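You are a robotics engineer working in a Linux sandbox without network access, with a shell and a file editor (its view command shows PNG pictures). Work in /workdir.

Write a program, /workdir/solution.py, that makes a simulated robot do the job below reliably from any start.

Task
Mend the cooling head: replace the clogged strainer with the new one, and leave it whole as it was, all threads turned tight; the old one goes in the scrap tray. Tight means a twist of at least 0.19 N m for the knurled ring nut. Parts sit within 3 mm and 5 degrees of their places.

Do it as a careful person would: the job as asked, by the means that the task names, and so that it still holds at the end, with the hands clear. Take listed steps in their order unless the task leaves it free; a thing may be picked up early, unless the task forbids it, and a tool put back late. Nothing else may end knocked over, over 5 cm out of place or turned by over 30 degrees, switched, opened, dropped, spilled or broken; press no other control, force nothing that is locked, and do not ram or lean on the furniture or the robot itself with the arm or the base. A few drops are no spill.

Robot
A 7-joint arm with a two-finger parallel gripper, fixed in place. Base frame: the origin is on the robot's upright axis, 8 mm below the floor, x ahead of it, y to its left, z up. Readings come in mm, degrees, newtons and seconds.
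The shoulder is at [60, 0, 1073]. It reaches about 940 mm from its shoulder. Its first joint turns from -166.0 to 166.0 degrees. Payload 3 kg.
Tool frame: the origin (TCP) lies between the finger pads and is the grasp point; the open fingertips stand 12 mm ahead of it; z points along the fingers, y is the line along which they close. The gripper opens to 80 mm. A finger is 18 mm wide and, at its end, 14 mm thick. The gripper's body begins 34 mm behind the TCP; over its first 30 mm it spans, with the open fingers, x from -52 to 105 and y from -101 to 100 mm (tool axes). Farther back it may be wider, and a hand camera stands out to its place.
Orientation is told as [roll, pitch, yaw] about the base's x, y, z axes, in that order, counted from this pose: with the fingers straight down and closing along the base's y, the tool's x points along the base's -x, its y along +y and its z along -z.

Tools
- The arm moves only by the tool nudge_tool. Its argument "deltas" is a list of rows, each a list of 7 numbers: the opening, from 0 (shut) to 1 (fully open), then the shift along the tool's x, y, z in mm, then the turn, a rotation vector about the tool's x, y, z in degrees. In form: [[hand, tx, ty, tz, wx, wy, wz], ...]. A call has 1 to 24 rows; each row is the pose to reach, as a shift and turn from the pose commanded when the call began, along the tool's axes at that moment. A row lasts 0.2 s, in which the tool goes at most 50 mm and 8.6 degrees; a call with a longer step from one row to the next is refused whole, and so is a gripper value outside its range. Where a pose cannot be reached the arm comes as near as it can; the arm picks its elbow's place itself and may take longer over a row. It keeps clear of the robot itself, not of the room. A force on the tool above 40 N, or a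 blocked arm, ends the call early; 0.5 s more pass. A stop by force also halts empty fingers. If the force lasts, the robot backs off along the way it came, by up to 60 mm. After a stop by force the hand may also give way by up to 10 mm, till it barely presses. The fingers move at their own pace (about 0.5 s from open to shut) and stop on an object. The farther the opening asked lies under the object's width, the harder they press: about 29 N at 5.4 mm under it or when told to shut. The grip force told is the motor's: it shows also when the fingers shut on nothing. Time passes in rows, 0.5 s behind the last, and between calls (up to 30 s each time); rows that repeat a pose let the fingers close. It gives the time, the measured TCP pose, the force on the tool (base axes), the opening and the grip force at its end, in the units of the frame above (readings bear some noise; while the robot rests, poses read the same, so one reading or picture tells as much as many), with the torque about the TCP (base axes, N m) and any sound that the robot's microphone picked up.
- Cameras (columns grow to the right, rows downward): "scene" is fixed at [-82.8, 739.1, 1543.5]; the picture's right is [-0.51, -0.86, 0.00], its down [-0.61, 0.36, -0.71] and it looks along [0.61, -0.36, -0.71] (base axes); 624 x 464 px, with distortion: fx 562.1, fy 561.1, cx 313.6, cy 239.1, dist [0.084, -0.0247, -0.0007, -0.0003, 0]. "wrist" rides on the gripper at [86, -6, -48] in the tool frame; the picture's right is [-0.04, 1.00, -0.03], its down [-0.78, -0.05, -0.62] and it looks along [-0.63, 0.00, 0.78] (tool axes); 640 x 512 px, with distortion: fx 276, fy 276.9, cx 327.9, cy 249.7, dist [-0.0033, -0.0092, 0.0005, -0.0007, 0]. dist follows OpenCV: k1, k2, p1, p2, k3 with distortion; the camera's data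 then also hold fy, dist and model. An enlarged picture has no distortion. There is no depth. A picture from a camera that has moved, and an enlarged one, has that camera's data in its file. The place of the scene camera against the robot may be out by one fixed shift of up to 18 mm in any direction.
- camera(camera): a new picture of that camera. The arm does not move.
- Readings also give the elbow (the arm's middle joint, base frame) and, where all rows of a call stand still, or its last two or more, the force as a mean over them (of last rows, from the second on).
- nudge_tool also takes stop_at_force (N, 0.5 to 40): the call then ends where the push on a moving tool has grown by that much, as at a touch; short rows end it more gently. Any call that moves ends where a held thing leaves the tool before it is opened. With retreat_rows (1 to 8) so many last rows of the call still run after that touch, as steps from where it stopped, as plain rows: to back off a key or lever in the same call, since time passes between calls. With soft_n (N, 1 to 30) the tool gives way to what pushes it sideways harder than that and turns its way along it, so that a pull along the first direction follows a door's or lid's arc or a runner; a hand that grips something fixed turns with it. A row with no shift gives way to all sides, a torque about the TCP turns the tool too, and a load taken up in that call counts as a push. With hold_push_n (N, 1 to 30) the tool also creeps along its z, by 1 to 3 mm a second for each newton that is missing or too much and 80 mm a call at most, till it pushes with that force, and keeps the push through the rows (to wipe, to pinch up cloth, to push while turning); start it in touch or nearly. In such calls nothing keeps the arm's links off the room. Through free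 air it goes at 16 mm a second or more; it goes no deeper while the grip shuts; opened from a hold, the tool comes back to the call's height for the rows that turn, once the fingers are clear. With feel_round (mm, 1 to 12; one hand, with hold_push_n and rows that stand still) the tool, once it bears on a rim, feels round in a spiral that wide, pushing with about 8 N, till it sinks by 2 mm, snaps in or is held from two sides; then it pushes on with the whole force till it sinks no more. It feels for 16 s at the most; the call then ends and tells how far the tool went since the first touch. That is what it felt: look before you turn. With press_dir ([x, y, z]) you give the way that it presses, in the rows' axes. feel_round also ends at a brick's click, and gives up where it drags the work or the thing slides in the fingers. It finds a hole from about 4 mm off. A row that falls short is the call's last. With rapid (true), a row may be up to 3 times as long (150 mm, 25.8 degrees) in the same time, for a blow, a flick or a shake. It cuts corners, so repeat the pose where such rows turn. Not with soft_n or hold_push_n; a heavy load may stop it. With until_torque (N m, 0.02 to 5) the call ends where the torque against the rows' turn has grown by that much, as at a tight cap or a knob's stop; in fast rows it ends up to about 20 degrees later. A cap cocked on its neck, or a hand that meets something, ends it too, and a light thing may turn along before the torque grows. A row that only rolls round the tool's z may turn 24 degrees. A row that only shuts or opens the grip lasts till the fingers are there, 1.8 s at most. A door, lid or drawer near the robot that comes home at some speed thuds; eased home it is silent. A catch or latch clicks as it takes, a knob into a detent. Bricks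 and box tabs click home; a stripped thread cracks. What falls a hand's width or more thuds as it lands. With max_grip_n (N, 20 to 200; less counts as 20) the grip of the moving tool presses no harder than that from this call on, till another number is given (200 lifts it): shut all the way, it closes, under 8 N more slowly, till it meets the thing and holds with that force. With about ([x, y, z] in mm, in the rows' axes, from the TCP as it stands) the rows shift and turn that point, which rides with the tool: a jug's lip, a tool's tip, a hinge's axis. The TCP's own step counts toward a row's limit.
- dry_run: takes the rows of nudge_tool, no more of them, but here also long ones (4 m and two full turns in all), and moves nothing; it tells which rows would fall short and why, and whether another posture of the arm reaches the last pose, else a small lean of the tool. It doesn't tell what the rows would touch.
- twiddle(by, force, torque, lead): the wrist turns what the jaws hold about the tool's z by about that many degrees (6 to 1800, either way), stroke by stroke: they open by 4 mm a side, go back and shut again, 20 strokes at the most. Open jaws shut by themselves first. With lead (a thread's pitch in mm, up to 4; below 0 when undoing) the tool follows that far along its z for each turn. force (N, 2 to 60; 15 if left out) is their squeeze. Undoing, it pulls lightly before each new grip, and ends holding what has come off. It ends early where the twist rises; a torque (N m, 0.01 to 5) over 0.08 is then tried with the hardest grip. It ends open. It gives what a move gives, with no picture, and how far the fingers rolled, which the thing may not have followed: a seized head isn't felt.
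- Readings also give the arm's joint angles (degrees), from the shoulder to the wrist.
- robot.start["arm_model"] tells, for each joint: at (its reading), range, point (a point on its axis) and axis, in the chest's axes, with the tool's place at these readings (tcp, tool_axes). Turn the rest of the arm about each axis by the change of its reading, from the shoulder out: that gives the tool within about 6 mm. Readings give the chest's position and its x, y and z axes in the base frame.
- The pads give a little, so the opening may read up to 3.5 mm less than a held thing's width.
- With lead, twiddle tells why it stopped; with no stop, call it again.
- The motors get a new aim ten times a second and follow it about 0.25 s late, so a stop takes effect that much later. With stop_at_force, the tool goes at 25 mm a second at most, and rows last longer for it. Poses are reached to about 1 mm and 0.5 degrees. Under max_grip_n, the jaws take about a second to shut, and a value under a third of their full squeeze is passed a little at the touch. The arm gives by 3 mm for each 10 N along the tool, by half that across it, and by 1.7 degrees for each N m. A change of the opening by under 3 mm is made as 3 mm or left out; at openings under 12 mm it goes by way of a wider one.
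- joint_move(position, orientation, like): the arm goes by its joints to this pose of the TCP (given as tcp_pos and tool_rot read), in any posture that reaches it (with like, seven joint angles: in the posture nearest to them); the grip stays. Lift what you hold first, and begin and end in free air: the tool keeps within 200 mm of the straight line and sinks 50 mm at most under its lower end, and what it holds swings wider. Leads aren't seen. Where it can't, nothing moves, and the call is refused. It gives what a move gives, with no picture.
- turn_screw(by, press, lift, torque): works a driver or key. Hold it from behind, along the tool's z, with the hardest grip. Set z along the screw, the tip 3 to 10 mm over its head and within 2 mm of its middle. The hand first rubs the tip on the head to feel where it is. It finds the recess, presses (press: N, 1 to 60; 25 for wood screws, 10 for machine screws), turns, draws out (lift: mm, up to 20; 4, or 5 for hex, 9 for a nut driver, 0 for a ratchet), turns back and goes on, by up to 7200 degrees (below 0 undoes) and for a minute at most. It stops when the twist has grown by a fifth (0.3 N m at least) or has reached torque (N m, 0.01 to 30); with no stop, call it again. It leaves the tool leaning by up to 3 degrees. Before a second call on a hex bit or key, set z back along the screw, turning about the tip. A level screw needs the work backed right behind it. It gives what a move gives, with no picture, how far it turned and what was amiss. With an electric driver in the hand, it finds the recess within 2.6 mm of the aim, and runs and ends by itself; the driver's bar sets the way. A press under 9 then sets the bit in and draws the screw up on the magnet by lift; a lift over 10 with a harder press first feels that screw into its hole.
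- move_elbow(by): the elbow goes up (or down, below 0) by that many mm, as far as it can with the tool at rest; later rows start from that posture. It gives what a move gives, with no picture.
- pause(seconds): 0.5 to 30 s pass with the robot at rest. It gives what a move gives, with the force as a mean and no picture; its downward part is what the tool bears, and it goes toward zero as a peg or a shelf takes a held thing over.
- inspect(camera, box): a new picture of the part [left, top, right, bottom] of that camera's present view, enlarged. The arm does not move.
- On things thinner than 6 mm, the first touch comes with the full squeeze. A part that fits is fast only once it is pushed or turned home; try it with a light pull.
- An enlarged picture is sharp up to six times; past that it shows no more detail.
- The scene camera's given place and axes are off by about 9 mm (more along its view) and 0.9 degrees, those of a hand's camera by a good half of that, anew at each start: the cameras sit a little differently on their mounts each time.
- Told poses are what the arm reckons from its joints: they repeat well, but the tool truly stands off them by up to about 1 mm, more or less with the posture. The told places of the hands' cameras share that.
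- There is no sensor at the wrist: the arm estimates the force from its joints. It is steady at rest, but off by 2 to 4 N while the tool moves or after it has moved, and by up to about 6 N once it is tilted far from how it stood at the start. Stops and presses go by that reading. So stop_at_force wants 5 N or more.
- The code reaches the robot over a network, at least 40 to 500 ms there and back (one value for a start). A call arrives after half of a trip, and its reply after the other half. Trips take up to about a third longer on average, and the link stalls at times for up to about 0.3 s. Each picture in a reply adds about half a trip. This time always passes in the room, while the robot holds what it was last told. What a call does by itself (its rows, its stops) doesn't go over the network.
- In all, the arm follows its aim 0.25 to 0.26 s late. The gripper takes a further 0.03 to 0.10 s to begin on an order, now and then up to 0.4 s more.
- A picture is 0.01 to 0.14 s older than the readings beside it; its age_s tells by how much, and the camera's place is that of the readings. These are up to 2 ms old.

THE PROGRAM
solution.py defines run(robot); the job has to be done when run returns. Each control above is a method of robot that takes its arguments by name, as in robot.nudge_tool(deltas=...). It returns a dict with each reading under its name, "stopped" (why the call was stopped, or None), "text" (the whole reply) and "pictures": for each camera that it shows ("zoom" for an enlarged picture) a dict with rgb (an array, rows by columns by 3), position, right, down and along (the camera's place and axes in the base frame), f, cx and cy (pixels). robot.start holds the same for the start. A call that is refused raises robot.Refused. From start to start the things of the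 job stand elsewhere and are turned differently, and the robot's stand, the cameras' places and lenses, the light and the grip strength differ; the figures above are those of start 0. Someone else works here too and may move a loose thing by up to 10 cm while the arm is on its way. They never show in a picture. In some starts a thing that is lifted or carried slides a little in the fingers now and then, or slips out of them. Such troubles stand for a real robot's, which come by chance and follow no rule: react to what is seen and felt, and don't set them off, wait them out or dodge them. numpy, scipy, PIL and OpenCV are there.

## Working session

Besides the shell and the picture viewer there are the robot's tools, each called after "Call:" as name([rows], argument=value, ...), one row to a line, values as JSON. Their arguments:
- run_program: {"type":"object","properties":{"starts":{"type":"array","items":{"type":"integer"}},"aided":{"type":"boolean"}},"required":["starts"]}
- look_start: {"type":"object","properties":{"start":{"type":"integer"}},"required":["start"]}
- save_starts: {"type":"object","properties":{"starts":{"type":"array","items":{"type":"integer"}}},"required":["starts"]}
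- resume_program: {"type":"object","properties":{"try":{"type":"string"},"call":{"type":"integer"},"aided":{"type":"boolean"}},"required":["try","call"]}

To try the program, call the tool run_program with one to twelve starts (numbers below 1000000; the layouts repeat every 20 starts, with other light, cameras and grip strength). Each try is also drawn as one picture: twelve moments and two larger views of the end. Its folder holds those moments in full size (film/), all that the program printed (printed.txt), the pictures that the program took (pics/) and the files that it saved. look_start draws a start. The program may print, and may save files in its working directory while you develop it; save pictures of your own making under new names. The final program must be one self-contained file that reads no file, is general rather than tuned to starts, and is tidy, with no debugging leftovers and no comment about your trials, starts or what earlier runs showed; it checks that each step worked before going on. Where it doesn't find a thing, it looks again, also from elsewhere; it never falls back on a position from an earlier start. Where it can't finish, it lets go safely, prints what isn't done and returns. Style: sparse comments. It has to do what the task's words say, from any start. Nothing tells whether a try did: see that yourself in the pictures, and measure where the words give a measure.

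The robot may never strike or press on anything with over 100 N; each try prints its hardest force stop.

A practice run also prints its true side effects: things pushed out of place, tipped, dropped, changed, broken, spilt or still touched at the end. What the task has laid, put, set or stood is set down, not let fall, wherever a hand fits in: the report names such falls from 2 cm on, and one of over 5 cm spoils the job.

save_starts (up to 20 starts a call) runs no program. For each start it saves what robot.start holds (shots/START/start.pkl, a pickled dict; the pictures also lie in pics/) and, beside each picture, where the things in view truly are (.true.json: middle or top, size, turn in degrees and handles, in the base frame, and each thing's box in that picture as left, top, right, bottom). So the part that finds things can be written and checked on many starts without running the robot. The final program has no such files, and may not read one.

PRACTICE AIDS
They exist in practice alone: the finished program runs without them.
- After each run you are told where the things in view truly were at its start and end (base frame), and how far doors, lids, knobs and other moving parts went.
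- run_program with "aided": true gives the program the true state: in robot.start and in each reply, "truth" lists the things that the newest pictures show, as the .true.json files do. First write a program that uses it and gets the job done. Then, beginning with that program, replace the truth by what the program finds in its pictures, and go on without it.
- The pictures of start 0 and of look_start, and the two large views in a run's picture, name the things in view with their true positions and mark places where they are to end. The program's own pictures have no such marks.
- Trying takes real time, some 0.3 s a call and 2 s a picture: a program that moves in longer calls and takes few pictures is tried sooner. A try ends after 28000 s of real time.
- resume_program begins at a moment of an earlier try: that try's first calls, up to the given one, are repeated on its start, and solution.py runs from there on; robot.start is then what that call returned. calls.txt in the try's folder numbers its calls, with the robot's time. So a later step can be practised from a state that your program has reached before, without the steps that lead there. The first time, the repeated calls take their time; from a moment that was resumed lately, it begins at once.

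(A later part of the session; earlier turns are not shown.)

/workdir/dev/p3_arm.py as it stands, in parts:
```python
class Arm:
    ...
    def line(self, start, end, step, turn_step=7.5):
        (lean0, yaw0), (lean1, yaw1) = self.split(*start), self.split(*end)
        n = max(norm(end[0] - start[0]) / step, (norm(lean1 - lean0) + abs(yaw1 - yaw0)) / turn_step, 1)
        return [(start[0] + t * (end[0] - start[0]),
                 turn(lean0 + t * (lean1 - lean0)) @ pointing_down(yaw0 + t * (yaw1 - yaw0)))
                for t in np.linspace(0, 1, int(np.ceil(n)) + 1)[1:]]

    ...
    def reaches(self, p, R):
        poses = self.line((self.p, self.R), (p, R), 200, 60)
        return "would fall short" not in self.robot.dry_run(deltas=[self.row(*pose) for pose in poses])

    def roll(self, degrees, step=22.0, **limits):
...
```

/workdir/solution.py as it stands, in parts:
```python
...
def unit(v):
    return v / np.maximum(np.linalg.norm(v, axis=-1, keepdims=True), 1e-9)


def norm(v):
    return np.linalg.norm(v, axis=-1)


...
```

```bash
cd /workdir; cat dev/p2_colour.py; cat dev/hooks.py; cat dev/build dev/lg dev/tq.py; ls; ls runs 2>/dev/null | tail -20
```

```text
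# Hue range in degrees, least saturation, most brightness against the bench.
COLOURS = {"blue": (190, 255, 0.45, 9), "brass": (24, 66, 0.36, 9), "red": (325, 382, 0.45, 9),
           "green": (55, 170, 0.1, 0.6)}


def colour_mask(view, colour, stricter=0.0):
    rgb = cv2.GaussianBlur(view.rgb.astype(np.float32), (0, 0), 1.0) + 1
    few = rgb[::4, ::4].reshape(-1, 3)
    greyness = few.min(1) / few.max(1)
    few = few[greyness >= min(0.72, np.quantile(greyness, 0.9))]
    white = np.median(few[few.sum(1) >= np.quantile(few.sum(1), 0.6)], axis=0)
    hue, saturation, value = cv2.split(cv2.cvtColor(rgb / white, cv2.COLOR_RGB2HSV))
    low, high, least, most = COLOURS[colour]
    return ((hue - low) % 360 < high - low) & (saturation > least + stricter) & (value < most) & (value > 0.06)


def blobs(mask, least):
    """The pixels of each connected patch."""
    mask = cv2.morphologyEx(mask.astype(np.uint8), cv2.MORPH_CLOSE, np.ones((3, 3), np.uint8))
    count, labels, stats, _ = cv2.connectedComponentsWithStats(mask)
    return [np.argwhere(labels == i)[:, ::-1].astype(np.float32) for i in range(1, count) if stats[i, 4] >= least]


def colour_share(view, body, colour):
    """How much of the body's outline is filled with the colour."""
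    inside = np.zeros(view.rgb.shape[:2], np.uint8)
    cv2.fillConvexPoly(inside, cv2.convexHull(view.project(body.rims()).astype(np.int32)), 1)
    return colour_mask(view, colour)[inside > 0].sum() / (inside.sum() + 1)


def colour_spots(view, colour, z):
    """Middle and area of the patches of a colour, taken to lie at height z."""
    spots = []
    for stricter in (0.0, 0.17):
        for pixels in blobs(colour_mask(view, colour, stricter), 5):
            point = view.on_level(pixels.mean(0), z)
            if view.shows(point):
                spots.append((point, len(pixels) / view.pixels_per_mm(point) ** 2))
    return spots


def view_shifts(view, point, across, step, deep, deep_step):
    """A grid of shifts across and along the line of sight to the point."""
    axes = swing(view.axes[:, 2], point - view.eye) @ view.axes
    return grid(span(across, step), span(across, step), span(deep, deep_step)) @ axes.T


def attitudes(shape):
    """Three lists of ways that a part may rest: standing, lying and leaning."""
    def tilted(tilts, spin_step):
        spins = range(0, 180, spin_step) if shape is CAP else [0]
        return [turn(EZ, heading) @ turn(EY, tilt) @ turn(EZ, spin) for tilt in tilts for spin in spins
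                for heading in np.linspace(0, 360, int(1.1 + 29 * np.sin(np.radians(tilt))), endpoint=False)]

    if shape is NUT:
        return tilted([0, 180], 0), tilted([15, 30, 90, 150, 165], 0), tilted([45, 60, 75, 105, 120, 135], 0)
    return tilted([0], 15), tilted([96 if shape is CAP else 90], 36), tilted([15, 30, 45, 60, 75, 112], 45)


def match_level(view, guess, others):
    """The best supported pose at the same height and lean as the guess, with its support."""
    spins = span(24, 12) if guess.shape is CAP else [0]
    guesses = [guess.moved(R=turn(guess.axis, a)) for a in spins]
    found = [(0.0, guess)]
    for _, rough in search(view, guesses, grid(span(16, 1), span(16, 1), [0]), 0.6, others, keep=2):
        for _, start in search(view, [rough], grid(span(2.4, 0.3), span(2.4, 0.3), [0]), 0.2, others, keep=2):
            body = fit(view, lambda x: start.moved([*x[:2], 0], turn(start.axis, x[2])), [2, 2, 5], others)
            found.append((support(view, body, others), body))
    return best(found)


def match_part(view, guesses, deep, others):
    """The best supported pose near any of the guesses, with its support."""
    centre = guesses[0].centre
    distance = norm(centre - view.eye)
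    coarse = view_shifts(view, centre, 15, 1.25, deep, 0.04 * distance)
    fine = view_shifts(view, centre, 2, 0.4, 0.045 * distance, 0.015 * distance)
    found = [(0.0, guesses[0])]
    for _, rough in search(view, guesses, coarse, 0.8, others, keep=6):
        leans = [rough.moved(R=turn(rough.R @ w)) for w in grid(span(5, 5), span(5, 5), [0])]
        for _, start in search(view, leans, fine, 0.25, others, keep=2):
            body = fit(view, lambda x: start.moved(x[:3], turn(x[3:])), [10] * 6, others)
            found.append((support(view, body, others), body))
        if best(found)[0] > SURE:
            break
    return best(found)


def match_held(view, guess):
    """The pose of a part in the fingers, where it can slide along the pads and swing between them."""
    R = view.hand[1]
    coarse, fine = (grid(span(reach, step), [0], span(reach, step)) @ R.T for reach, step in ((12, 1), (2.4, 0.3)))
    swings = [guess.moved(R=turn(R[:, 1], a)) for a in span(30, 6)]
    found = [(0.0, guess)]
    for rough in [guess] + [body for _, body in search(view, swings, coarse, 0.6, keep=5)]:
        for _, start in search(view, [rough.moved(R=turn(R[:, 1], a)) for a in span(4, 2)], fine, 0.2, keep=3):
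            body = fit(view, lambda x: start.moved(R @ x[:3], turn(R @ x[3:])), [2, 0.5, 2, 1, 4, 5])
            found.append((support(view, body), body))
        if best(found)[0] > SURE:
            break
    return best(found)


def match_head(view, guess, across, deep, spins):
    shifts = view_shifts(view, guess.centre, across, 1.25, deep, max(deep / 6, 3))
    for _, start in search(view, [guess.moved(R=turn(EZ, a)) for a in spins], shifts, 0.8):
        body = fit(view, lambda x: start.moved(x[:3], turn(EZ, x[3])), [deep] * 3 + [10], windows=(1.6, 1, 0.7, 0.5))
        return support(view, body), body
    return 0.0, guess


def calibrate(views, head):
    """Fit the head's place and size and the camera's mount, all but its height, to views of the closed head."""
    up = EZ @ views[0].told_axes
    spread = np.array([6, 6, 6, 0.6, 0.6, 0.6, 30, 30, 30, 10, 0.05])
    prior = np.array([*np.zeros(6), *head.p, head.yaw, head.size])

    def build(x):
        for view in views:
            view.remount(x[:6])
        return Body(head.shape, x[6:9], turn(EZ, x[9]), x[10])

    def solve(x, matches, scale):
        def errors(trial):
            body = build(trial)
            parts = [edge_errors(v, body, m) * m[3] for v, m in zip(views, matches)]
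            return np.concatenate(parts + [0.3 * (trial - prior) / spread, [300 * trial[:3] @ up]])
        return least_squares(errors, x, x_scale=spread, loss="soft_l1", f_scale=scale).x

    alone = [match_head(view, head, 22, 24, [0])[1] for view in views]
    x = solve(prior, [match_edges(view, body, 0.7) for view, body in zip(views, alone)], 0.3)
    for window in (1.0, 0.6, 0.5):
        body = build(x)
        x = solve(x, [match_edges(view, body, window) for view in views], 0.06)
    return build(x), x[:6]


def raised_points(views, bench):
    """Points on the edges of the tall things on the bench, from matching the views level by level."""
    first = views[0]
    rays = first.ray(np.dstack(np.meshgrid(*map(np.arange, first.extent))))
    rays /= np.minimum(rays[..., 2:], -1e-3)
    tones = [np.log(view.rgb.astype(np.float32).mean(2) + 25) for view in views]
    detail = [cv2.GaussianBlur(tone, (0, 0), 1.0) - cv2.GaussianBlur(tone, (0, 0), 3.0) for tone in tones]
    heights = np.arange(-24, 330, 4.0)
    misfits = []
    for height in heights:
        points = first.eye + rays * (bench + height - first.eye[2])
        squares = [(sample(d, view.project(points)) - detail[0]) ** 2 for view, d in zip(views[1:], detail[1:])]
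        misfits.append(cv2.blur(np.mean(squares, axis=0), (7, 7)))
    misfits = np.array(misfits)
    least, height = misfits.min(0), heights[misfits.argmin(0)]
    sure = (least < 0.25 * cv2.blur(detail[0] ** 2, (7, 7))) & (misfits[heights < 12].min(0) > 3 * least)
    sure &= (abs(detail[0]) > 0.008) & (height > 44)
    points = first.eye + rays[sure] * (bench + height[sure, None] - first.eye[2])
    cells, counts = np.unique(np.round(points[first.shows(points)] / 8), axis=0, return_counts=True)
    return 8 * cells[counts >= 3]


def plain_cells(views, cells, limit):
    """Which cells of a map of the bench show no edge."""
    plans = [sample(cv2.GaussianBlur(view.rgb, (0, 0), 0.8), view.project(cells)) for view in views]
    tone = cv2.GaussianBlur(np.log(np.median(plans, axis=0) + 25), (0, 0), 1.0)
    edges = np.hypot(*np.gradient(tone, axis=(0, 1))).max(2) > limit
    _, labels, stats, _ = cv2.connectedComponentsWithStats(edges.astype(np.uint8))
    return ~edges | (stats[labels, 4] < 12)


# ---- development hooks
import pickle, time, traceback
np.set_printoptions(precision=2, suppress=True, linewidth=200, legacy='1.25')
LOG = open('log.txt', 'w'); TAG = ['']
def log(*a): print(*a, file=LOG, flush=True)
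class Spy:
    def __init__(s, robot): s.r = robot; s.start = robot.start; s.last = robot.start; s.n = 0; s.calls = 0; s.truth = {}
    def __getattr__(s, name):
        def call(**kw):
            r = getattr(s.r, name)(**kw); s.calls += 1
            who = '/'.join(f.name for f in traceback.extract_stack()[:-1] if f.name not in ('run', '<module>', '_run_code', '_run_module_as_main', 'send', 'go', 'wrapped', '<lambda>', '<listcomp>', '<genexpr>', 'move', 'look_round', 'survey', 'put_together'))
            for t in r.get('truth') or []: s.truth[t['name']] = t
            if name in ('camera', 'inspect'):
                s.n += 1; d = dict(r['pictures']['zoom' if name == 'inspect' else kw['camera']])
                d['png'] = cv2.imencode('.png', d.pop('rgb'))[1]; d['truth'] = r.get('truth'); d['camera'] = kw['camera']; d['who'] = who; d['mount'] = s.job.arm.mount.copy()
                d['state'] = {k: v for k, v in s.last.items() if k not in ('pictures', 'text', 'truth')}
                pickle.dump(d, open(f'pic_{s.n:02d}_{TAG[0] or name}.pkl', 'wb'))
                log(f'  #{s.calls} pic', s.n, who, [(t['name'][:5], t['centre'], t['yaw'], t['tilt']) for t in r.get('truth') or [] if 'ring nut' in t['name'] or 'water cap' in t['name'] or 'strainer' in t['name']])
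            elif name == 'dry_run':
                log(f'  #{s.calls} dry', r['text'][:200].replace('\n', ' '))
            else:
                s.last = l = r
                extra = [x[:150] for x in l['text'].split('\n') if x.split(':')[0] not in ('time','tcp_pos','tool_rot','contact_force','wrist_torque','finger_gap','grasp_force','joint angles','elbow','chest position','chest axes','mean force',"joints allow a turn about the tool's z of")]
                log(f'  #{s.calls}', who, 't', l['time'], 'p', l['tcp_pos'], 'rot', l['tool_rot'], 'F', l['contact_force'], 'Tz', l['wrist_torque'][2], 'gap', l['finger_gap'], l['grasp_force'], 'q7', l['joint angles'][6], extra or '')
            return r
        return call
def _show(r):
    if isinstance(r, Body): return f'<{r.centre} bot {r.bottom():.1f} tilt {r.tilt:.1f} yaw {r.yaw:.1f} s {r.size:.3f}>'
    if isinstance(r, Tray): return f'<tray {r.centre} {r.half}>'
    if isinstance(r, np.ndarray) and r.shape == (3, 3): return str(Rotation.from_matrix(r @ TOOL_DOWN).as_euler('xyz', degrees=True).round(1))
    if isinstance(r, tuple): return ' '.join(map(_show, r))
    if isinstance(r, float): return f'{r:.2f}'
    return str(r)
def _trace(f):
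    def wrapped(*a, **k):
        t = time.process_time(); r = f(*a, **k); log('>', f.__name__, _show(r), f'({time.process_time() - t:.1f}s)'); return r
    return wrapped
for _n in ('match_level', 'match_part', 'match_held', 'calibrate'): globals()[_n] = _trace(globals()[_n])
for _n in ('choose', 'spot_head', 'feel_nut', 'measure_head', 'look_in_hand', 'seated', 'pull_up', 'close_up', 'in_tray', 'off_head'): setattr(Job, _n, _trace(getattr(Job, _n)))
Site.look_again = _trace(Site.look_again); Tray.find = staticmethod(_trace(Tray.find)); Arm.twist = _trace(Arm.twist)
_print = print
def print(*a, **k):
    if 'file' not in k: _print('!!', *a, file=LOG, flush=True)
    _print(*a, **k)
_run = run; _init = Job.__init__
def _job_init(self, robot):
    robot.job = self; _init(self, robot)
Job.__init__ = _job_init
def run(robot):
    global SPY
    SPY = Spy(robot); SPY.Refused = robot.Refused
    try: _run(SPY)
    except Exception: log(traceback.format_exc()); raise
    finally:
        log('cpu', time.process_time())
        s = SPY.job.site
        if s: pickle.dump({k: v for k, v in s.__dict__.items() if k != 'socket'}, open('site.pkl', 'wb'))
#!/bin/bash
cd /workdir/dev; cat p0_head.py p1_vision.py p2_colour.py p3_arm.py p4_job.py "$@" > ../solution.py; python3 -m py_compile ../solution.py
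#!/bin/bash
# lg RUN [grep args]
r=$1; shift; f=/workdir/runs/$r/log.txt
if [ $# = 0 ]; then cat $f; else grep -E "$@" $f; fi | sed -E "s/np\.float64//g; s/'//g; s/\.0([],)])/\1/g; s/, / /g; s/ +/ /g; s/bring\///; s/ Tz [-0-9.]+//; s/ q7 [-0-9.]+//; s/ s [01]\.[0-9]+>/>/" | cut -c1-${W:-230}
import sys, re, glob
for d in sorted(glob.glob(f'/workdir/runs/{sys.argv[1]}*/')):
    out = []
    for l in open(d + 'log.txt'):
        m = re.search(r'tighten/(pull_up/)?roll t \S+ p \[.*?, (\S+)\] rot \[.*?, .*?, (\S+)\] F \[.*?, .*?, (\S+)\] Tz (\S+) gap (\S+)', l)
        if m: out.append(f'{m[5]}' if m[1] else f'[z{m[2][-3:]} F{m[4]} T{m[5]}{" STOP" if "stopped" in l else ""}]')
        if l.startswith('> pull_up'): out.append(l.split()[2])
        if l.startswith('> twist'): tw = l.split()[2]
    if out: print(d.split('/')[-2], ' '.join(out[-int(sys.argv[2]) if len(sys.argv) > 2 else 0:]), 'last', tw)
__pycache__
dev
pics
runs
shots
solution.py
start0
010_start9
011_start15
011_start17
011_start22
012_start0
012_start15
012_start17
012_start22
013_start1
013_start10
013_start11
013_start13
013_start14
013_start16
013_start18
013_start2
013_start4
013_start5
013_start7
013_start8
```

```bash
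cd /workdir; python3 dev/tq.py 013 12; for r in runs/013*; do echo $r $(grep -E '^> feel_nut' $r/log.txt | awk '{print $3}') $(grep '^cpu' $r/log.txt) calls $(wc -l < $r/calls.txt) $(tail -1 $r/calls.txt | cut -c1-60); done
```

```text
013_start10 [z7.1 F4.0 T0.03] [z6.6 F0.3 T-0.01] [z6.7 F4.5 T0.03] [z5.8 F2.5 T0.04] [z5.6 F2.9 T0.03] [z5.5 F0.8 T-0.2 STOP] 0.35 0.34 0.35 0.31 0.71 True last 0.70
013_start11 [z0.0 F0.6 T-0.14 STOP] 0.34 0.3 0.38 0.35 0.49 0.44 0.43 0.41 0.4 0.72 True last 0.66
013_start13 [z4.8 F0.7 T0.2] [z4.8 F2.6 T0.28] [z4.9 F0.2 T-0.27 STOP] 0.35 0.37 0.41 0.19 0.07 0.4 0.62 0.88 True last 0.78
013_start14 0.24 0.16 0.23 0.31 0.24 0.25 0.22 0.07 0.04 0.47 0.74 True last 0.77
013_start16 [z9.5 F0.9 T-0.3 STOP] 0.24 0.22 0.06 -0.05 -0.15 0.18 0.18 0.19 0.48 0.72 True last 0.83
013_start18 0.4 0.58 0.55 0.63 0.57 0.38 0.26 0.28 0.12 0.64 0.77 True last 0.60
013_start2 0.19 0.17 0.26 0.27 0.25 0.18 0.26 0.06 0.03 0.11 0.7 True last 0.78
013_start4 0.15 0.17 0.26 0.17 0.28 0.19 0.31 0.43 0.35 0.54 0.49 True last 0.46
013_start5 -0.1 -0.15 -0.15 -0.24 False [z6.2 F0.1 T-0.18 STOP] 0.24 0.14 0.13 0.19 0.39 True last 0.56
013_start7 0.15 0.23 0.21 0.2 0.22 0.25 0.3 0.36 0.33 0.39 0.73 True last 0.65
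013_start8 0.35 0.28 0.4 0.33 0.35 0.3 0.31 0.12 0.17 0.22 0.58 True last 0.64
runs/013_start1 -12.39 cpu 70.592833455 calls 186 186 299.1 s nudge_tool
runs/013_start10 8.58 0.10 cpu 26.404285427 calls 249 249 424.4 s nudge_tool
runs/013_start11 -2.88 -0.30 cpu 27.087066257 calls 274 274 437.5 s nudge_tool
runs/013_start13 -1.26 0.20 cpu 46.347455574 calls 286 286 435.1 s nudge_tool
runs/013_start14 -4.71 0.20 cpu 24.627290499 calls 325 325 461.7 s nudge_tool
runs/013_start16 -0.49 0.20 cpu 36.803715151 calls 331 331 509.2 s nudge_tool
runs/013_start18 1.18 -0.30 cpu 75.98176154 calls 413 413 621.1 s nudge_tool
runs/013_start2 -7.78 0.20 cpu 74.45193035 calls 310 310 580.3 s nudge_tool
runs/013_start4 -3.12 -0.20 cpu 25.820905518 calls 301 301 509.1 s nudge_tool
runs/013_start5 7.58 0.10 cpu 38.717297692 calls 352 352 481.9 s nudge_tool
runs/013_start7 10.25 0.10 cpu 34.030796152 calls 286 286 439.1 s nudge_tool
runs/013_start8 0.84 0.00 cpu 39.281264447 calls 319 319 497.0 s nudge_tool
```

```bash
cd /workdir; for r in runs/013*; do echo $r $(grep -E '^> match_(level|part|held)' $r/log.txt | awk '{printf "%s%s ", substr($2,7,1), $3}'); done; ls runs/013_start1; cat runs/013_start1/printed.txt
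```

```text
runs/013_start1 p0.83 l0.73 p0.76 h0.87 l0.41 p0.81 l0.85 h0.86 l0.82 l0.88 h0.83 l0.84 l0.91 h0.87 h0.89 l0.90 l0.82 h0.83 l0.28 p0.31 p0.37 p0.44 p0.41
runs/013_start10 p0.32 p0.87 l0.74 p0.81 h0.84 l0.79 l0.79 h0.85 l0.82 l0.86 h0.84 l0.84 l0.90 h0.90 h0.86 l0.89 l0.82 h0.86 h0.82 l0.83 l0.79 h0.82 h0.81 l0.74 p0.75 l0.77 p0.78
runs/013_start11 p0.36 p0.81 l0.74 p0.76 h0.86 l0.77 p0.80 l0.83 h0.84 l0.82 l0.88 h0.88 l0.91 l0.92 h0.87 h0.91 l0.87 l0.82 h0.86 h0.86 l0.85 l0.77 p0.81 h0.87 h0.84 l0.76 p0.75 l0.78
runs/013_start13 p0.80 l0.71 p0.74 h0.85 l0.80 l0.86 h0.86 l0.81 l0.86 h0.65 l0.57 p0.91 l0.21 p0.37 p0.43 p0.44 p0.59 l0.42 p0.54 p0.26 p0.55 p0.52 p0.37 p0.79 l0.92 h0.85 h0.88 l0.92 l0.81 h0.88 h0.86 l0.85 l0.79 h0.80 h0.80 l0.72 p0.75 l0.79
runs/013_start14 p0.87 l0.70 p0.72 h0.87 l0.82 l0.88 h0.86 l0.80 l0.88 h0.86 l0.89 l0.93 h0.87 h0.85 l0.92 l0.82 h0.91 h0.84 l0.90 l0.83 h0.86 h0.86 l0.78 p0.79 l0.85
runs/013_start16 p0.37 p0.84 l0.80 h0.82 l0.76 p0.80 l0.88 h0.88 l0.77 p0.76 l0.87 h0.87 l0.87 l0.93 l0.00 p0.07 p0.06 p0.16 p0.07 p0.84 l0.93 h0.88 h0.87 l0.93 l0.80 h0.89 h0.85 l0.87 l0.78 h0.91 h0.84 l0.77 p0.77 l0.82
runs/013_start18 p0.43 p0.25 p0.59 p0.33 p0.59 p0.50 p0.44 p0.87 l0.76 p0.76 h0.89 l0.79 l0.87 h0.85 l0.77 p0.83 l0.88 h0.85 l0.88 l0.90 h0.91 l0.26 p0.35 p0.30 p0.50 p0.42 p0.33 p0.38 p0.48 p0.32 p0.21 p0.46 p0.45 p0.85 l0.77 p0.84 l0.86 h0.82 l0.36 p0.47 p0.91 l0.91 h0.85 h0.88 h0.85 l0.92 l0.83 h0.83 h0.87 l0.78 l0.79 l0.62 p0.81 h0.82 l0.76 p0.81 l0.56 p0.79 h0.85 h0.83 l0.81 l0.84
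runs/013_start2 p0.30 p0.80 l0.78 h0.87 l0.83 l0.88 h0.84 l0.79 l0.89 h0.85 l0.89 l0.93 h0.88 h0.87 l0.90 l0.11 p0.09 p0.11 p0.17 p0.26 p0.24 p0.83 l0.80 h0.82 h0.81 l0.87 l0.79 h0.82 h0.87 l0.82 l0.81
runs/013_start4 p0.85 l0.75 p0.75 h0.80 l0.82 l0.86 h0.86 l0.81 l0.89 h0.86 l0.85 l0.92 h0.88 h0.86 l0.91 l0.79 h0.86 h0.87 l0.85 l0.76 p0.75 h0.85 h0.83 l0.74 p0.78 l0.82
runs/013_start5 p0.43 p0.82 l0.74 p0.79 h0.85 l0.79 l0.88 h0.87 l0.33 p0.81 l0.84 l0.88 h0.87 l0.89 l0.93 h0.91 h0.88 l0.92 l0.83 h0.87 h0.85 l0.86 l0.78 p0.80 h0.88 h0.90 l0.69 p0.72 p0.72 p0.51 p0.41 l0.81
runs/013_start7 p0.33 p0.88 l0.77 p0.77 h0.83 l0.78 p0.76 l0.85 h0.84 l0.75 p0.76 l0.88 h0.81 l0.88 l0.90 h0.85 h0.89 l0.92 l0.74 p0.75 h0.83 h0.84 l0.84 l0.77 p0.75 h0.80 h0.82 l0.77 p0.83 l0.78
runs/013_start8 p0.79 l0.73 p0.82 h0.89 l0.85 l0.79 l0.89 h0.83 l0.78 l0.84 h0.86 l0.90 l0.06 p0.35 p0.30 p0.27 p0.29 p0.74 l0.93 h0.89 l0.92 h0.88 h0.83 l0.89 l0.79 h0.85 h0.83 l0.85 l0.74 p0.84 h0.87 h0.86 l0.78 l0.83
calls.txt
film
film.png
log.txt
pic_01_camera.pkl
pic_02_inspect.pkl
pic_03_camera.pkl
pic_04_inspect.pkl
pic_05_inspect.pkl
pic_06_inspect.pkl
pic_07_inspect.pkl
pic_08_inspect.pkl
pic_09_inspect.pkl
pic_10_inspect.pkl
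pic_11_camera.pkl
pic_12_camera.pkl
pic_13_camera.pkl
pic_14_camera.pkl
pic_15_camera.pkl
pic_16_camera.pkl
pic_17_camera.pkl
pic_18_inspect.pkl
pic_19_inspect.pkl
pic_20_inspect.pkl
pic_21_camera.pkl
pic_22_inspect.pkl
pic_23_inspect.pkl
pic_24_inspect.pkl
pic_25_camera.pkl
pic_26_inspect.pkl
pic_27_inspect.pkl
pic_28_inspect.pkl
pic_29_camera.pkl
pic_30_inspect.pkl
pic_31_inspect.pkl
pic_32_inspect.pkl
pic_33_inspect.pkl
pic_34_inspect.pkl
pic_35_inspect.pkl
pic_36_inspect.pkl
pic_37_inspect.pkl
pics
printed.txt
site.pkl
solution.py
Trying again: the cap slipped out of the fingers.
Stopped: the cap was not found. Not done: refit the cap and tighten the ring nut.
```

```bash
cd /workdir; for s in 13 2 5; do echo == $s; cat runs/013_start$s/printed.txt; done; W=260 dev/lg 013_start13 '^>|pic|!!' | sed -n 38,85p
```

```text
== 13
Done: the new strainer is in, the head is closed and tight, the old strainer is in the tray.
== 2
Done: the new strainer is in, the head is closed and tight, the old strainer is in the tray.
== 5
Done: the new strainer is in, the head is closed and tight, the old strainer is in the tray.
 #54 pick/unscrew t 73.4 p [441.3 -431.9 803.3] rot [0 0 123.5] F [-0.6 -1 -3.3] gap 49.3 42.1 
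 #55 pick/unscrew/release/jaws t 75.0 p [441.5 -432 803.4] rot [0 0 123.5] F [1.1 -1.4 -1.8] gap 67.3 0.1 
 #56 pick/unscrew/grip_nut/turn_hand_to/roll t 77.8 p [442.1 -431.7 803.9] rot [0.1 -0.1 -116.7] F [1.9 -0.9 0.4] gap 67.3 0.0 
 #57 pick/unscrew/grip_nut t 78.5 p [441.8 -432 803.8] rot [0 -0.1 -116.5] F [1.1 -1.2 0.5] gap 67.3 0.1 
 #58 pick/unscrew/grip_nut/grip/jaws t 80.1 p [441.7 -432 803.8] rot [0 -0.1 -116.5] F [1 -0.8 0.9] gap 49.3 43.8 
 #59 pick/unscrew/roll t 83.5 p [441.2 -432 804.5] rot [0 0.2 123.7] F [0 2.6 0.7] gap 49.3 43.5 
 #60 pick/unscrew t 84.6 p [441.2 -432 804.5] rot [0 0.1 123.5] F [2.8 -0.9 -10.3] gap 49.3 43.8 
 #61 pick/unscrew t 85.4 p [441.2 -432 804.5] rot [0 0.1 123.5] F [0.3 2.1 -2] gap 49.3 44.3 
 #62 pick/unscrew/release/jaws t 87.0 p [441.2 -432.1 804.6] rot [0.1 -0.1 123.5] F [0 2 -2.4] gap 67.3 0.0 
 #63 pick/unscrew/grip_nut/turn_hand_to/roll t 89.7 p [441.3 -432.5 805] rot [0 -0.1 -116.8] F [1.1 0.2 -1.7] gap 67.3 0.0 
 #64 pick/unscrew/grip_nut t 90.5 p [441.6 -432.1 804.3] rot [0 -0.2 -116.5] F [1.4 0 -2.2] gap 67.3 0.2 
 #65 pick/unscrew/grip_nut/grip/jaws t 92.0 p [441.5 -432.1 804.3] rot [0 -0.2 -116.5] F [1.3 -0.1 -2.2] gap 49.3 44.2 
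 #66 pick/unscrew/roll t 95.4 p [441.1 -431.9 805] rot [0 0.2 123.8] F [0.7 0.1 0.3] gap 49.3 43.9 
 #67 pick/unscrew t 96.6 p [441.1 -431.9 805] rot [0 0.2 123.6] F [3.6 -3.1 -10.9] gap 49.3 43.8 
 #68 pick/unscrew t 97.3 p [441.1 -431.9 805] rot [0 0.2 123.5] F [1.3 -0.1 -2.8] gap 49.3 44.0 
 #69 pick/unscrew/release/jaws t 98.9 p [441.3 -431.8 805.1] rot [0.1 0 123.6] F [1.5 -0.3 -1.7] gap 67.3 0.0 
 #70 pick/unscrew/grip_nut/turn_hand_to/roll t 101.7 p [441.8 -431.3 804.9] rot [-0.3 -0.1 -116.9] F [0.2 -0.2 -1.5] gap 67.3 0.1 
 #71 pick/unscrew/grip_nut t 102.4 p [441.6 -431.2 804.8] rot [-0.3 -0.1 -116.4] F [0.5 0.2 -1.3] gap 67.3 0.0 
 #72 pick/unscrew/grip_nut/grip/jaws t 104.0 p [442 -431.2 804.7] rot [0.1 0.1 -116.4] F [3.4 1.2 -0.6] gap 49.3 44.1 
 #73 pick/unscrew/roll t 107.4 p [441.8 -432.7 805.3] rot [0 0.2 123.8] F [0.4 -1 -0.8] gap 49.3 44.1 
 #74 pick/unscrew t 108.5 p [441.8 -432.6 805.3] rot [0 0.3 123.7] F [5.3 -7.2 -12.4] gap 49.3 43.8 
 #75 pick/unscrew t 109.3 p [441.8 -432.6 805.3] rot [0 0.3 123.7] F [2.8 -4.3 -3.8] gap 49.3 43.3 
 #76 pick/unscrew/release/jaws t 111.3 p [441.8 -432.7 805.3] rot [0 0.2 123.9] F [0.6 0.7 -3] gap 67.3 0.0 
 #77 pick/unscrew/grip_nut/turn_hand_to/roll t 114.0 p [441.1 -431.9 805.6] rot [0.1 0.3 -117.2] F [1.9 0.4 -0.7] gap 67.3 0.0 
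 #78 pick/unscrew/grip_nut t 114.8 p [441.1 -431.7 805.4] rot [0 0.3 -116.7] F [1.2 1.1 -0.3] gap 67.3 0.0 
 #79 pick/unscrew/grip_nut/grip/jaws t 116.4 p [441.5 -431.9 805.5] rot [0 0.3 -116.7] F [3.9 0.2 -0.5] gap 49.3 44.2 
 #80 pick/unscrew/roll t 119.8 p [441.4 -431.7 805.6] rot [0.2 -0.1 123.5] F [0.4 -1.5 -1.9] gap 49.3 44.3 
 #81 pick/unscrew t 120.9 p [441.4 -431.8 809.4] rot [0.2 0 123.3] F [0.7 -0.7 -1] gap 49.3 43.7 
 #82 pick t 123.9 p [440.9 -431.3 866.2] rot [0.2 -0.1 123.3] F [1.4 0.1 -0.7] gap 49.3 44.1 
 #83 pic 20 look_in_hand/zoom [(new s [397 -484 728] 126 0) (water [441 -431 811] -127 0) (knurl [441 -430 856] -11 1)]
> match_held 0.85 <[ 441.31 -431.39 857.11] bot 849.1 tilt 0.9 yaw 172.6> (0.3s)
> look_in_hand True (0.3s)
> choose [ 291.71 -472.08 729.35] [ 0. 0.6 -37.1] (0.2s)
 #88 pic 21 park/look [(new s [397 -484 728] 126 0) (water [441 -431 811] -127 0) (knurl [292 -471 871] -171 1)]
> look_again True (0.1s)
> choose [ 291.28 -472.22 733.03] [ 0. 0. -37.1] (0.0s)
 #95 pic 22 locate/look_at/zoom [(new s [397 -484 728] 126 0) (water [441 -431 811] -127 0) (knurl [292 -471 720] -171 0)]
> match_level 0.80 <[ 290.88 -472.14 721.81] bot 714.2 tilt 0.0 yaw 6.0> (0.2s)
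> off_head True (0.0s)
> choose [ 441.38 -431.84 817.22] [ 0. 0. -37.1] (0.0s)
 #101 pic 23 locate/look_at/zoom [(new s [397 -484 728] 126 0) (water [441 -431 811] -127 0) (knurl [292 -471 720] -171 0)]
> match_level 0.86 <[ 441.01 -431.88 812.44] bot 789.4 tilt 0.0 yaw 52.4> (0.3s)
> off_head False (0.0s)
 #102 pick t 148.5 p [441.3 -432.4 869.5] rot [0.1 0.1 -37.1] F [-0.3 -0.3 -1] gap 49.3 0.1 
 #103 pick t 151.1 p [440.9 -432.1 817.1] rot [0.1 0 -37.2] F [1.1 -1.5 0.4] gap 49.3 0.1 
 #104 pick/grip/jaws t 152.7 p [440.7 -432.1 816.4] rot [0 0.1 -37.2] F [0.8 -1.4 0.4] gap 31.7 43.8 
 #105 pick t 154.2 p [441 -431.6 839.6] rot [0.1 0.1 -37.2] F [1.6 0.4 -4.1] gap 31.7 43.6 
 #106 pic 24 look_in_hand/zoom [(new s [397 -484 728] 126 0) (water [441 -431 834] -127 0) (knurl [292 -471 720] -171 0) (clogg [441 -431 791] -127 0)]
```

```bash
cd /workdir; W=230 dev/lg 013_start13 '^> (match|in_tray|find)| pic |!!' | grep -A32 'match_held 0.65' | cut -c1-220
```

```text
> match_held 0.65 <[ 435.77 -427.9 809.78] bot 793.4 tilt 2.1 yaw 52.8> (0.9s)
 #131 pic 29 scrap/look [(new s [397 -484 728] 126 0) (water [382 -341 735] -127 0) (knurl [292 -471 720] -171 0) (clogg [305 -625 848] -127 0)]
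> find <tray [ 298.04 -622.49 712.52] [55.97 47.82]> (0.0s)
 #138 pic 30 locate/look_at/zoom [(new s [397 -484 728] 126 0) (water [382 -341 735] -127 0) (knurl [292 -471 720] -171 0) (clogg [305 -625 732] -127 0)]
> match_level 0.57 <[ 302.1 -623.78 736.39] bot 720.4 tilt 0.0 yaw 65.2> (0.2s)
> match_part 0.91 <[ 304.02 -625.3 733.54] bot 717.4 tilt 0.3 yaw 55.5> (0.2s)
> in_tray True (0.0s)
 #145 pic 31 locate/look_at/zoom [(new s [414 -540 728] 128 0) (water [382 -341 735] -127 0) (knurl [292 -471 720] -171 0) (clogg [305 -625 732] -127 0)]
> match_level 0.21 <[ 386.4 -476.13 728.64] bot 712.6 tilt 0.0 yaw -3.6> (0.1s)
> match_part 0.37 <[ 419.05 -477.34 733.01] bot 716.4 tilt 3.7 yaw -3.2> (1.0s)
> match_part 0.43 <[ 424. -474.47 726.06] bot 708.9 tilt 6.7 yaw 1.6> (0.9s)
> match_part 0.44 <[ 397.36 -489.5 753.83] bot 741.9 tilt 91.3 yaw 34.4> (1.9s)
> match_part 0.59 <[ 422.99 -475.02 725.95] bot 707.7 tilt 52.3 yaw 52.7> (5.5s)
 #149 pic 32 locate/look_at/zoom [(new s [426 -581 728] 127 0) (water [382 -341 735] -127 0) (knurl [292 -471 720] -171 0) (clogg [305 -625 732] -127 0)]
> match_level 0.42 <[ 419.14 -461.05 725.95] bot 707.7 tilt 52.3 yaw 53.5> (0.1s)
> match_part 0.54 <[ 418.45 -461.53 726.48] bot 708.5 tilt 55.5 yaw 55.7> (0.9s)
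> match_part 0.26 <[ 431.64 -471.28 754.39] bot 737.5 tilt 5.1 yaw -0.5> (1.0s)
> match_part 0.55 <[ 426.54 -471.1 726.21] bot 713.0 tilt 83.5 yaw 59.3> (1.6s)
> match_part 0.52 <[ 418.56 -460.18 722.91] bot 704.9 tilt 55.2 yaw 44.6> (4.5s)
 #154 pic 33 locate/seek/overviews/look [(new s [426 -581 728] 127 0) (water [382 -341 735] -127 0) (knurl [292 -471 720] -171 0) (clogg [305 -625 732] -127 0)]
 #155 pic 34 locate/seek/zoom [(new s [426 -581 728] 127 0) (water [382 -341 735] -127 0) (knurl [292 -471 720] -171 0) (clogg [305 -625 732] -127 0)]
> match_part 0.37 <[ 429.27 -416.28 811.36] bot 794.4 tilt 5.9 yaw -1.0> (1.0s)
 #156 pic 35 locate/seek/zoom [(new s [426 -581 728] 127 0) (water [382 -341 735] -127 0) (knurl [292 -471 720] -171 0) (clogg [305 -625 732] -127 0)]
> match_part 0.79 <[ 426.4 -582.19 728.7 ] bot 712.6 tilt 0.4 yaw -0.1> (0.2s)
 #162 pic 36 locate/look_at/zoom [(new s [426 -581 728] 127 0) (water [382 -341 735] -127 0) (knurl [292 -471 720] -171 0) (clogg [305 -625 732] -127 0)]
> match_level 0.92 <[ 425.68 -581.86 728.62] bot 712.6 tilt 0.0 yaw -0.1> (0.2s)
 #167 pic 37 look_in_hand/zoom [(new s [426 -581 753] 127 0) (water [382 -341 735] -127 0) (knurl [292 -471 720] -171 0) (clogg [305 -625 732] -127 0)]
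> match_held 0.85 <[ 425.38 -581.52 754.37] bot 738.3 tilt 0.3 yaw 1.8> (0.2s)
 #171 pic 38 mount/look_in_hand/zoom [(new s [441 -431 817] 158 1) (water [382 -341 735] -127 0) (knurl [292 -471 720] -171 0) (clogg [305 -625 732] -127 0)]
> match_held 0.88 <[ 440.79 -431.76 818.53] bot 802.4 tilt 0.4 yaw 39.3> (0.3s)
 #177 pic 39 locate/look_at/zoom [(new s [442 -431 791] 158 0) (water [382 -341 735] -127 0) (knurl [292 -471 720] -171 0) (clogg [305 -625 732] -127 0)]
> match_level 0.92 <[ 441.03 -431.9 793.33] bot 777.3 tilt 0.0 yaw 35.2> (0.2s)
 #182 pic 40 locate/look_at/zoom [(new s [442 -431 791] 158 0) (water [382 -341 735] -127 0) (knurl [292 -471 720] -171 0) (clogg [305 -625 732] -127 0)]
```

```bash
cd /workdir/dev; python3 - <<'E'
import re
def sub(f, a, b):
    s = open(f).read(); assert s.count(a) == 1, (f, a, s.count(a)); open(f, 'w').write(s.replace(a, b))
sub('p3_arm.py', '''        poses = self.line((self.p, self.R), (p, R), 200, 60)
        return "would fall short" not in self.robot.dry_run(deltas=[self.row(*pose) for pose in poses])
''', '''        rows = np.array([self.row(*pose) for pose in self.line((self.p, self.R), (p, R), 200, 40)])
        for before, row in zip(rows, rows[1:]):
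            if norm(row[4:] - before[4:]) > 180:
                row[4:] -= 360 * unit(row[4:])
        return "would fall short" not in self.robot.dry_run(deltas=rows.tolist())["text"]
''')
E
grep -n 'dry' ../runs/013_start1/log.txt | tail -12 | cut -c1-260; grep -n "dry_run" ../runs/013_start1/solution.py
```

```text
174:  #134 dry every row is in reach
189:  #144 dry every row is in reach
199:  #151 dry every row is in reach
205:  #154 dry every row is in reach
220:  #164 dry every row is in reach
227:  #169 dry every row is in reach
241:  #177 dry would fall short: row 4 (row 4: joint 2, 7 at its end (1 is at the shoulder); short by 23.0 mm and 112.0 degrees; another posture of the arm reaches the last pose)
242:  #178 dry would fall short: row 4 (row 4: joint 2, 7 at its end (1 is at the shoulder); short by 33.0 mm and 126.0 degrees; another posture of the arm reaches the last pose)
243:  #179 dry would fall short: row 4 (row 4: joint 2, 7 at its end (1 is at the shoulder); short by 26.0 mm and 104.0 degrees; another posture of the arm reaches the last pose)
244:  #180 dry would fall short: row 4 (row 4: joint 7 at its end (1 is at the shoulder); short by 27.0 mm and 106.0 degrees; another posture of the arm reaches the last pose)
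245:  #181 dry would fall short: row 4 (row 4: joint 2, 7 at its end (1 is at the shoulder); short by 54.0 mm and 139.0 degrees; another posture of the arm reaches the last pose)
246:  #182 dry would fall short: row 4 (row 4: the arm would meet the robot's body; short by 93.0 mm and 255.0 degrees; another posture of the arm reaches the last pose)
577:        return "would fall short" not in self.robot.dry_run(deltas=[self.row(*pose) for pose in poses])
1331:            elif name == 'dry_run':
```

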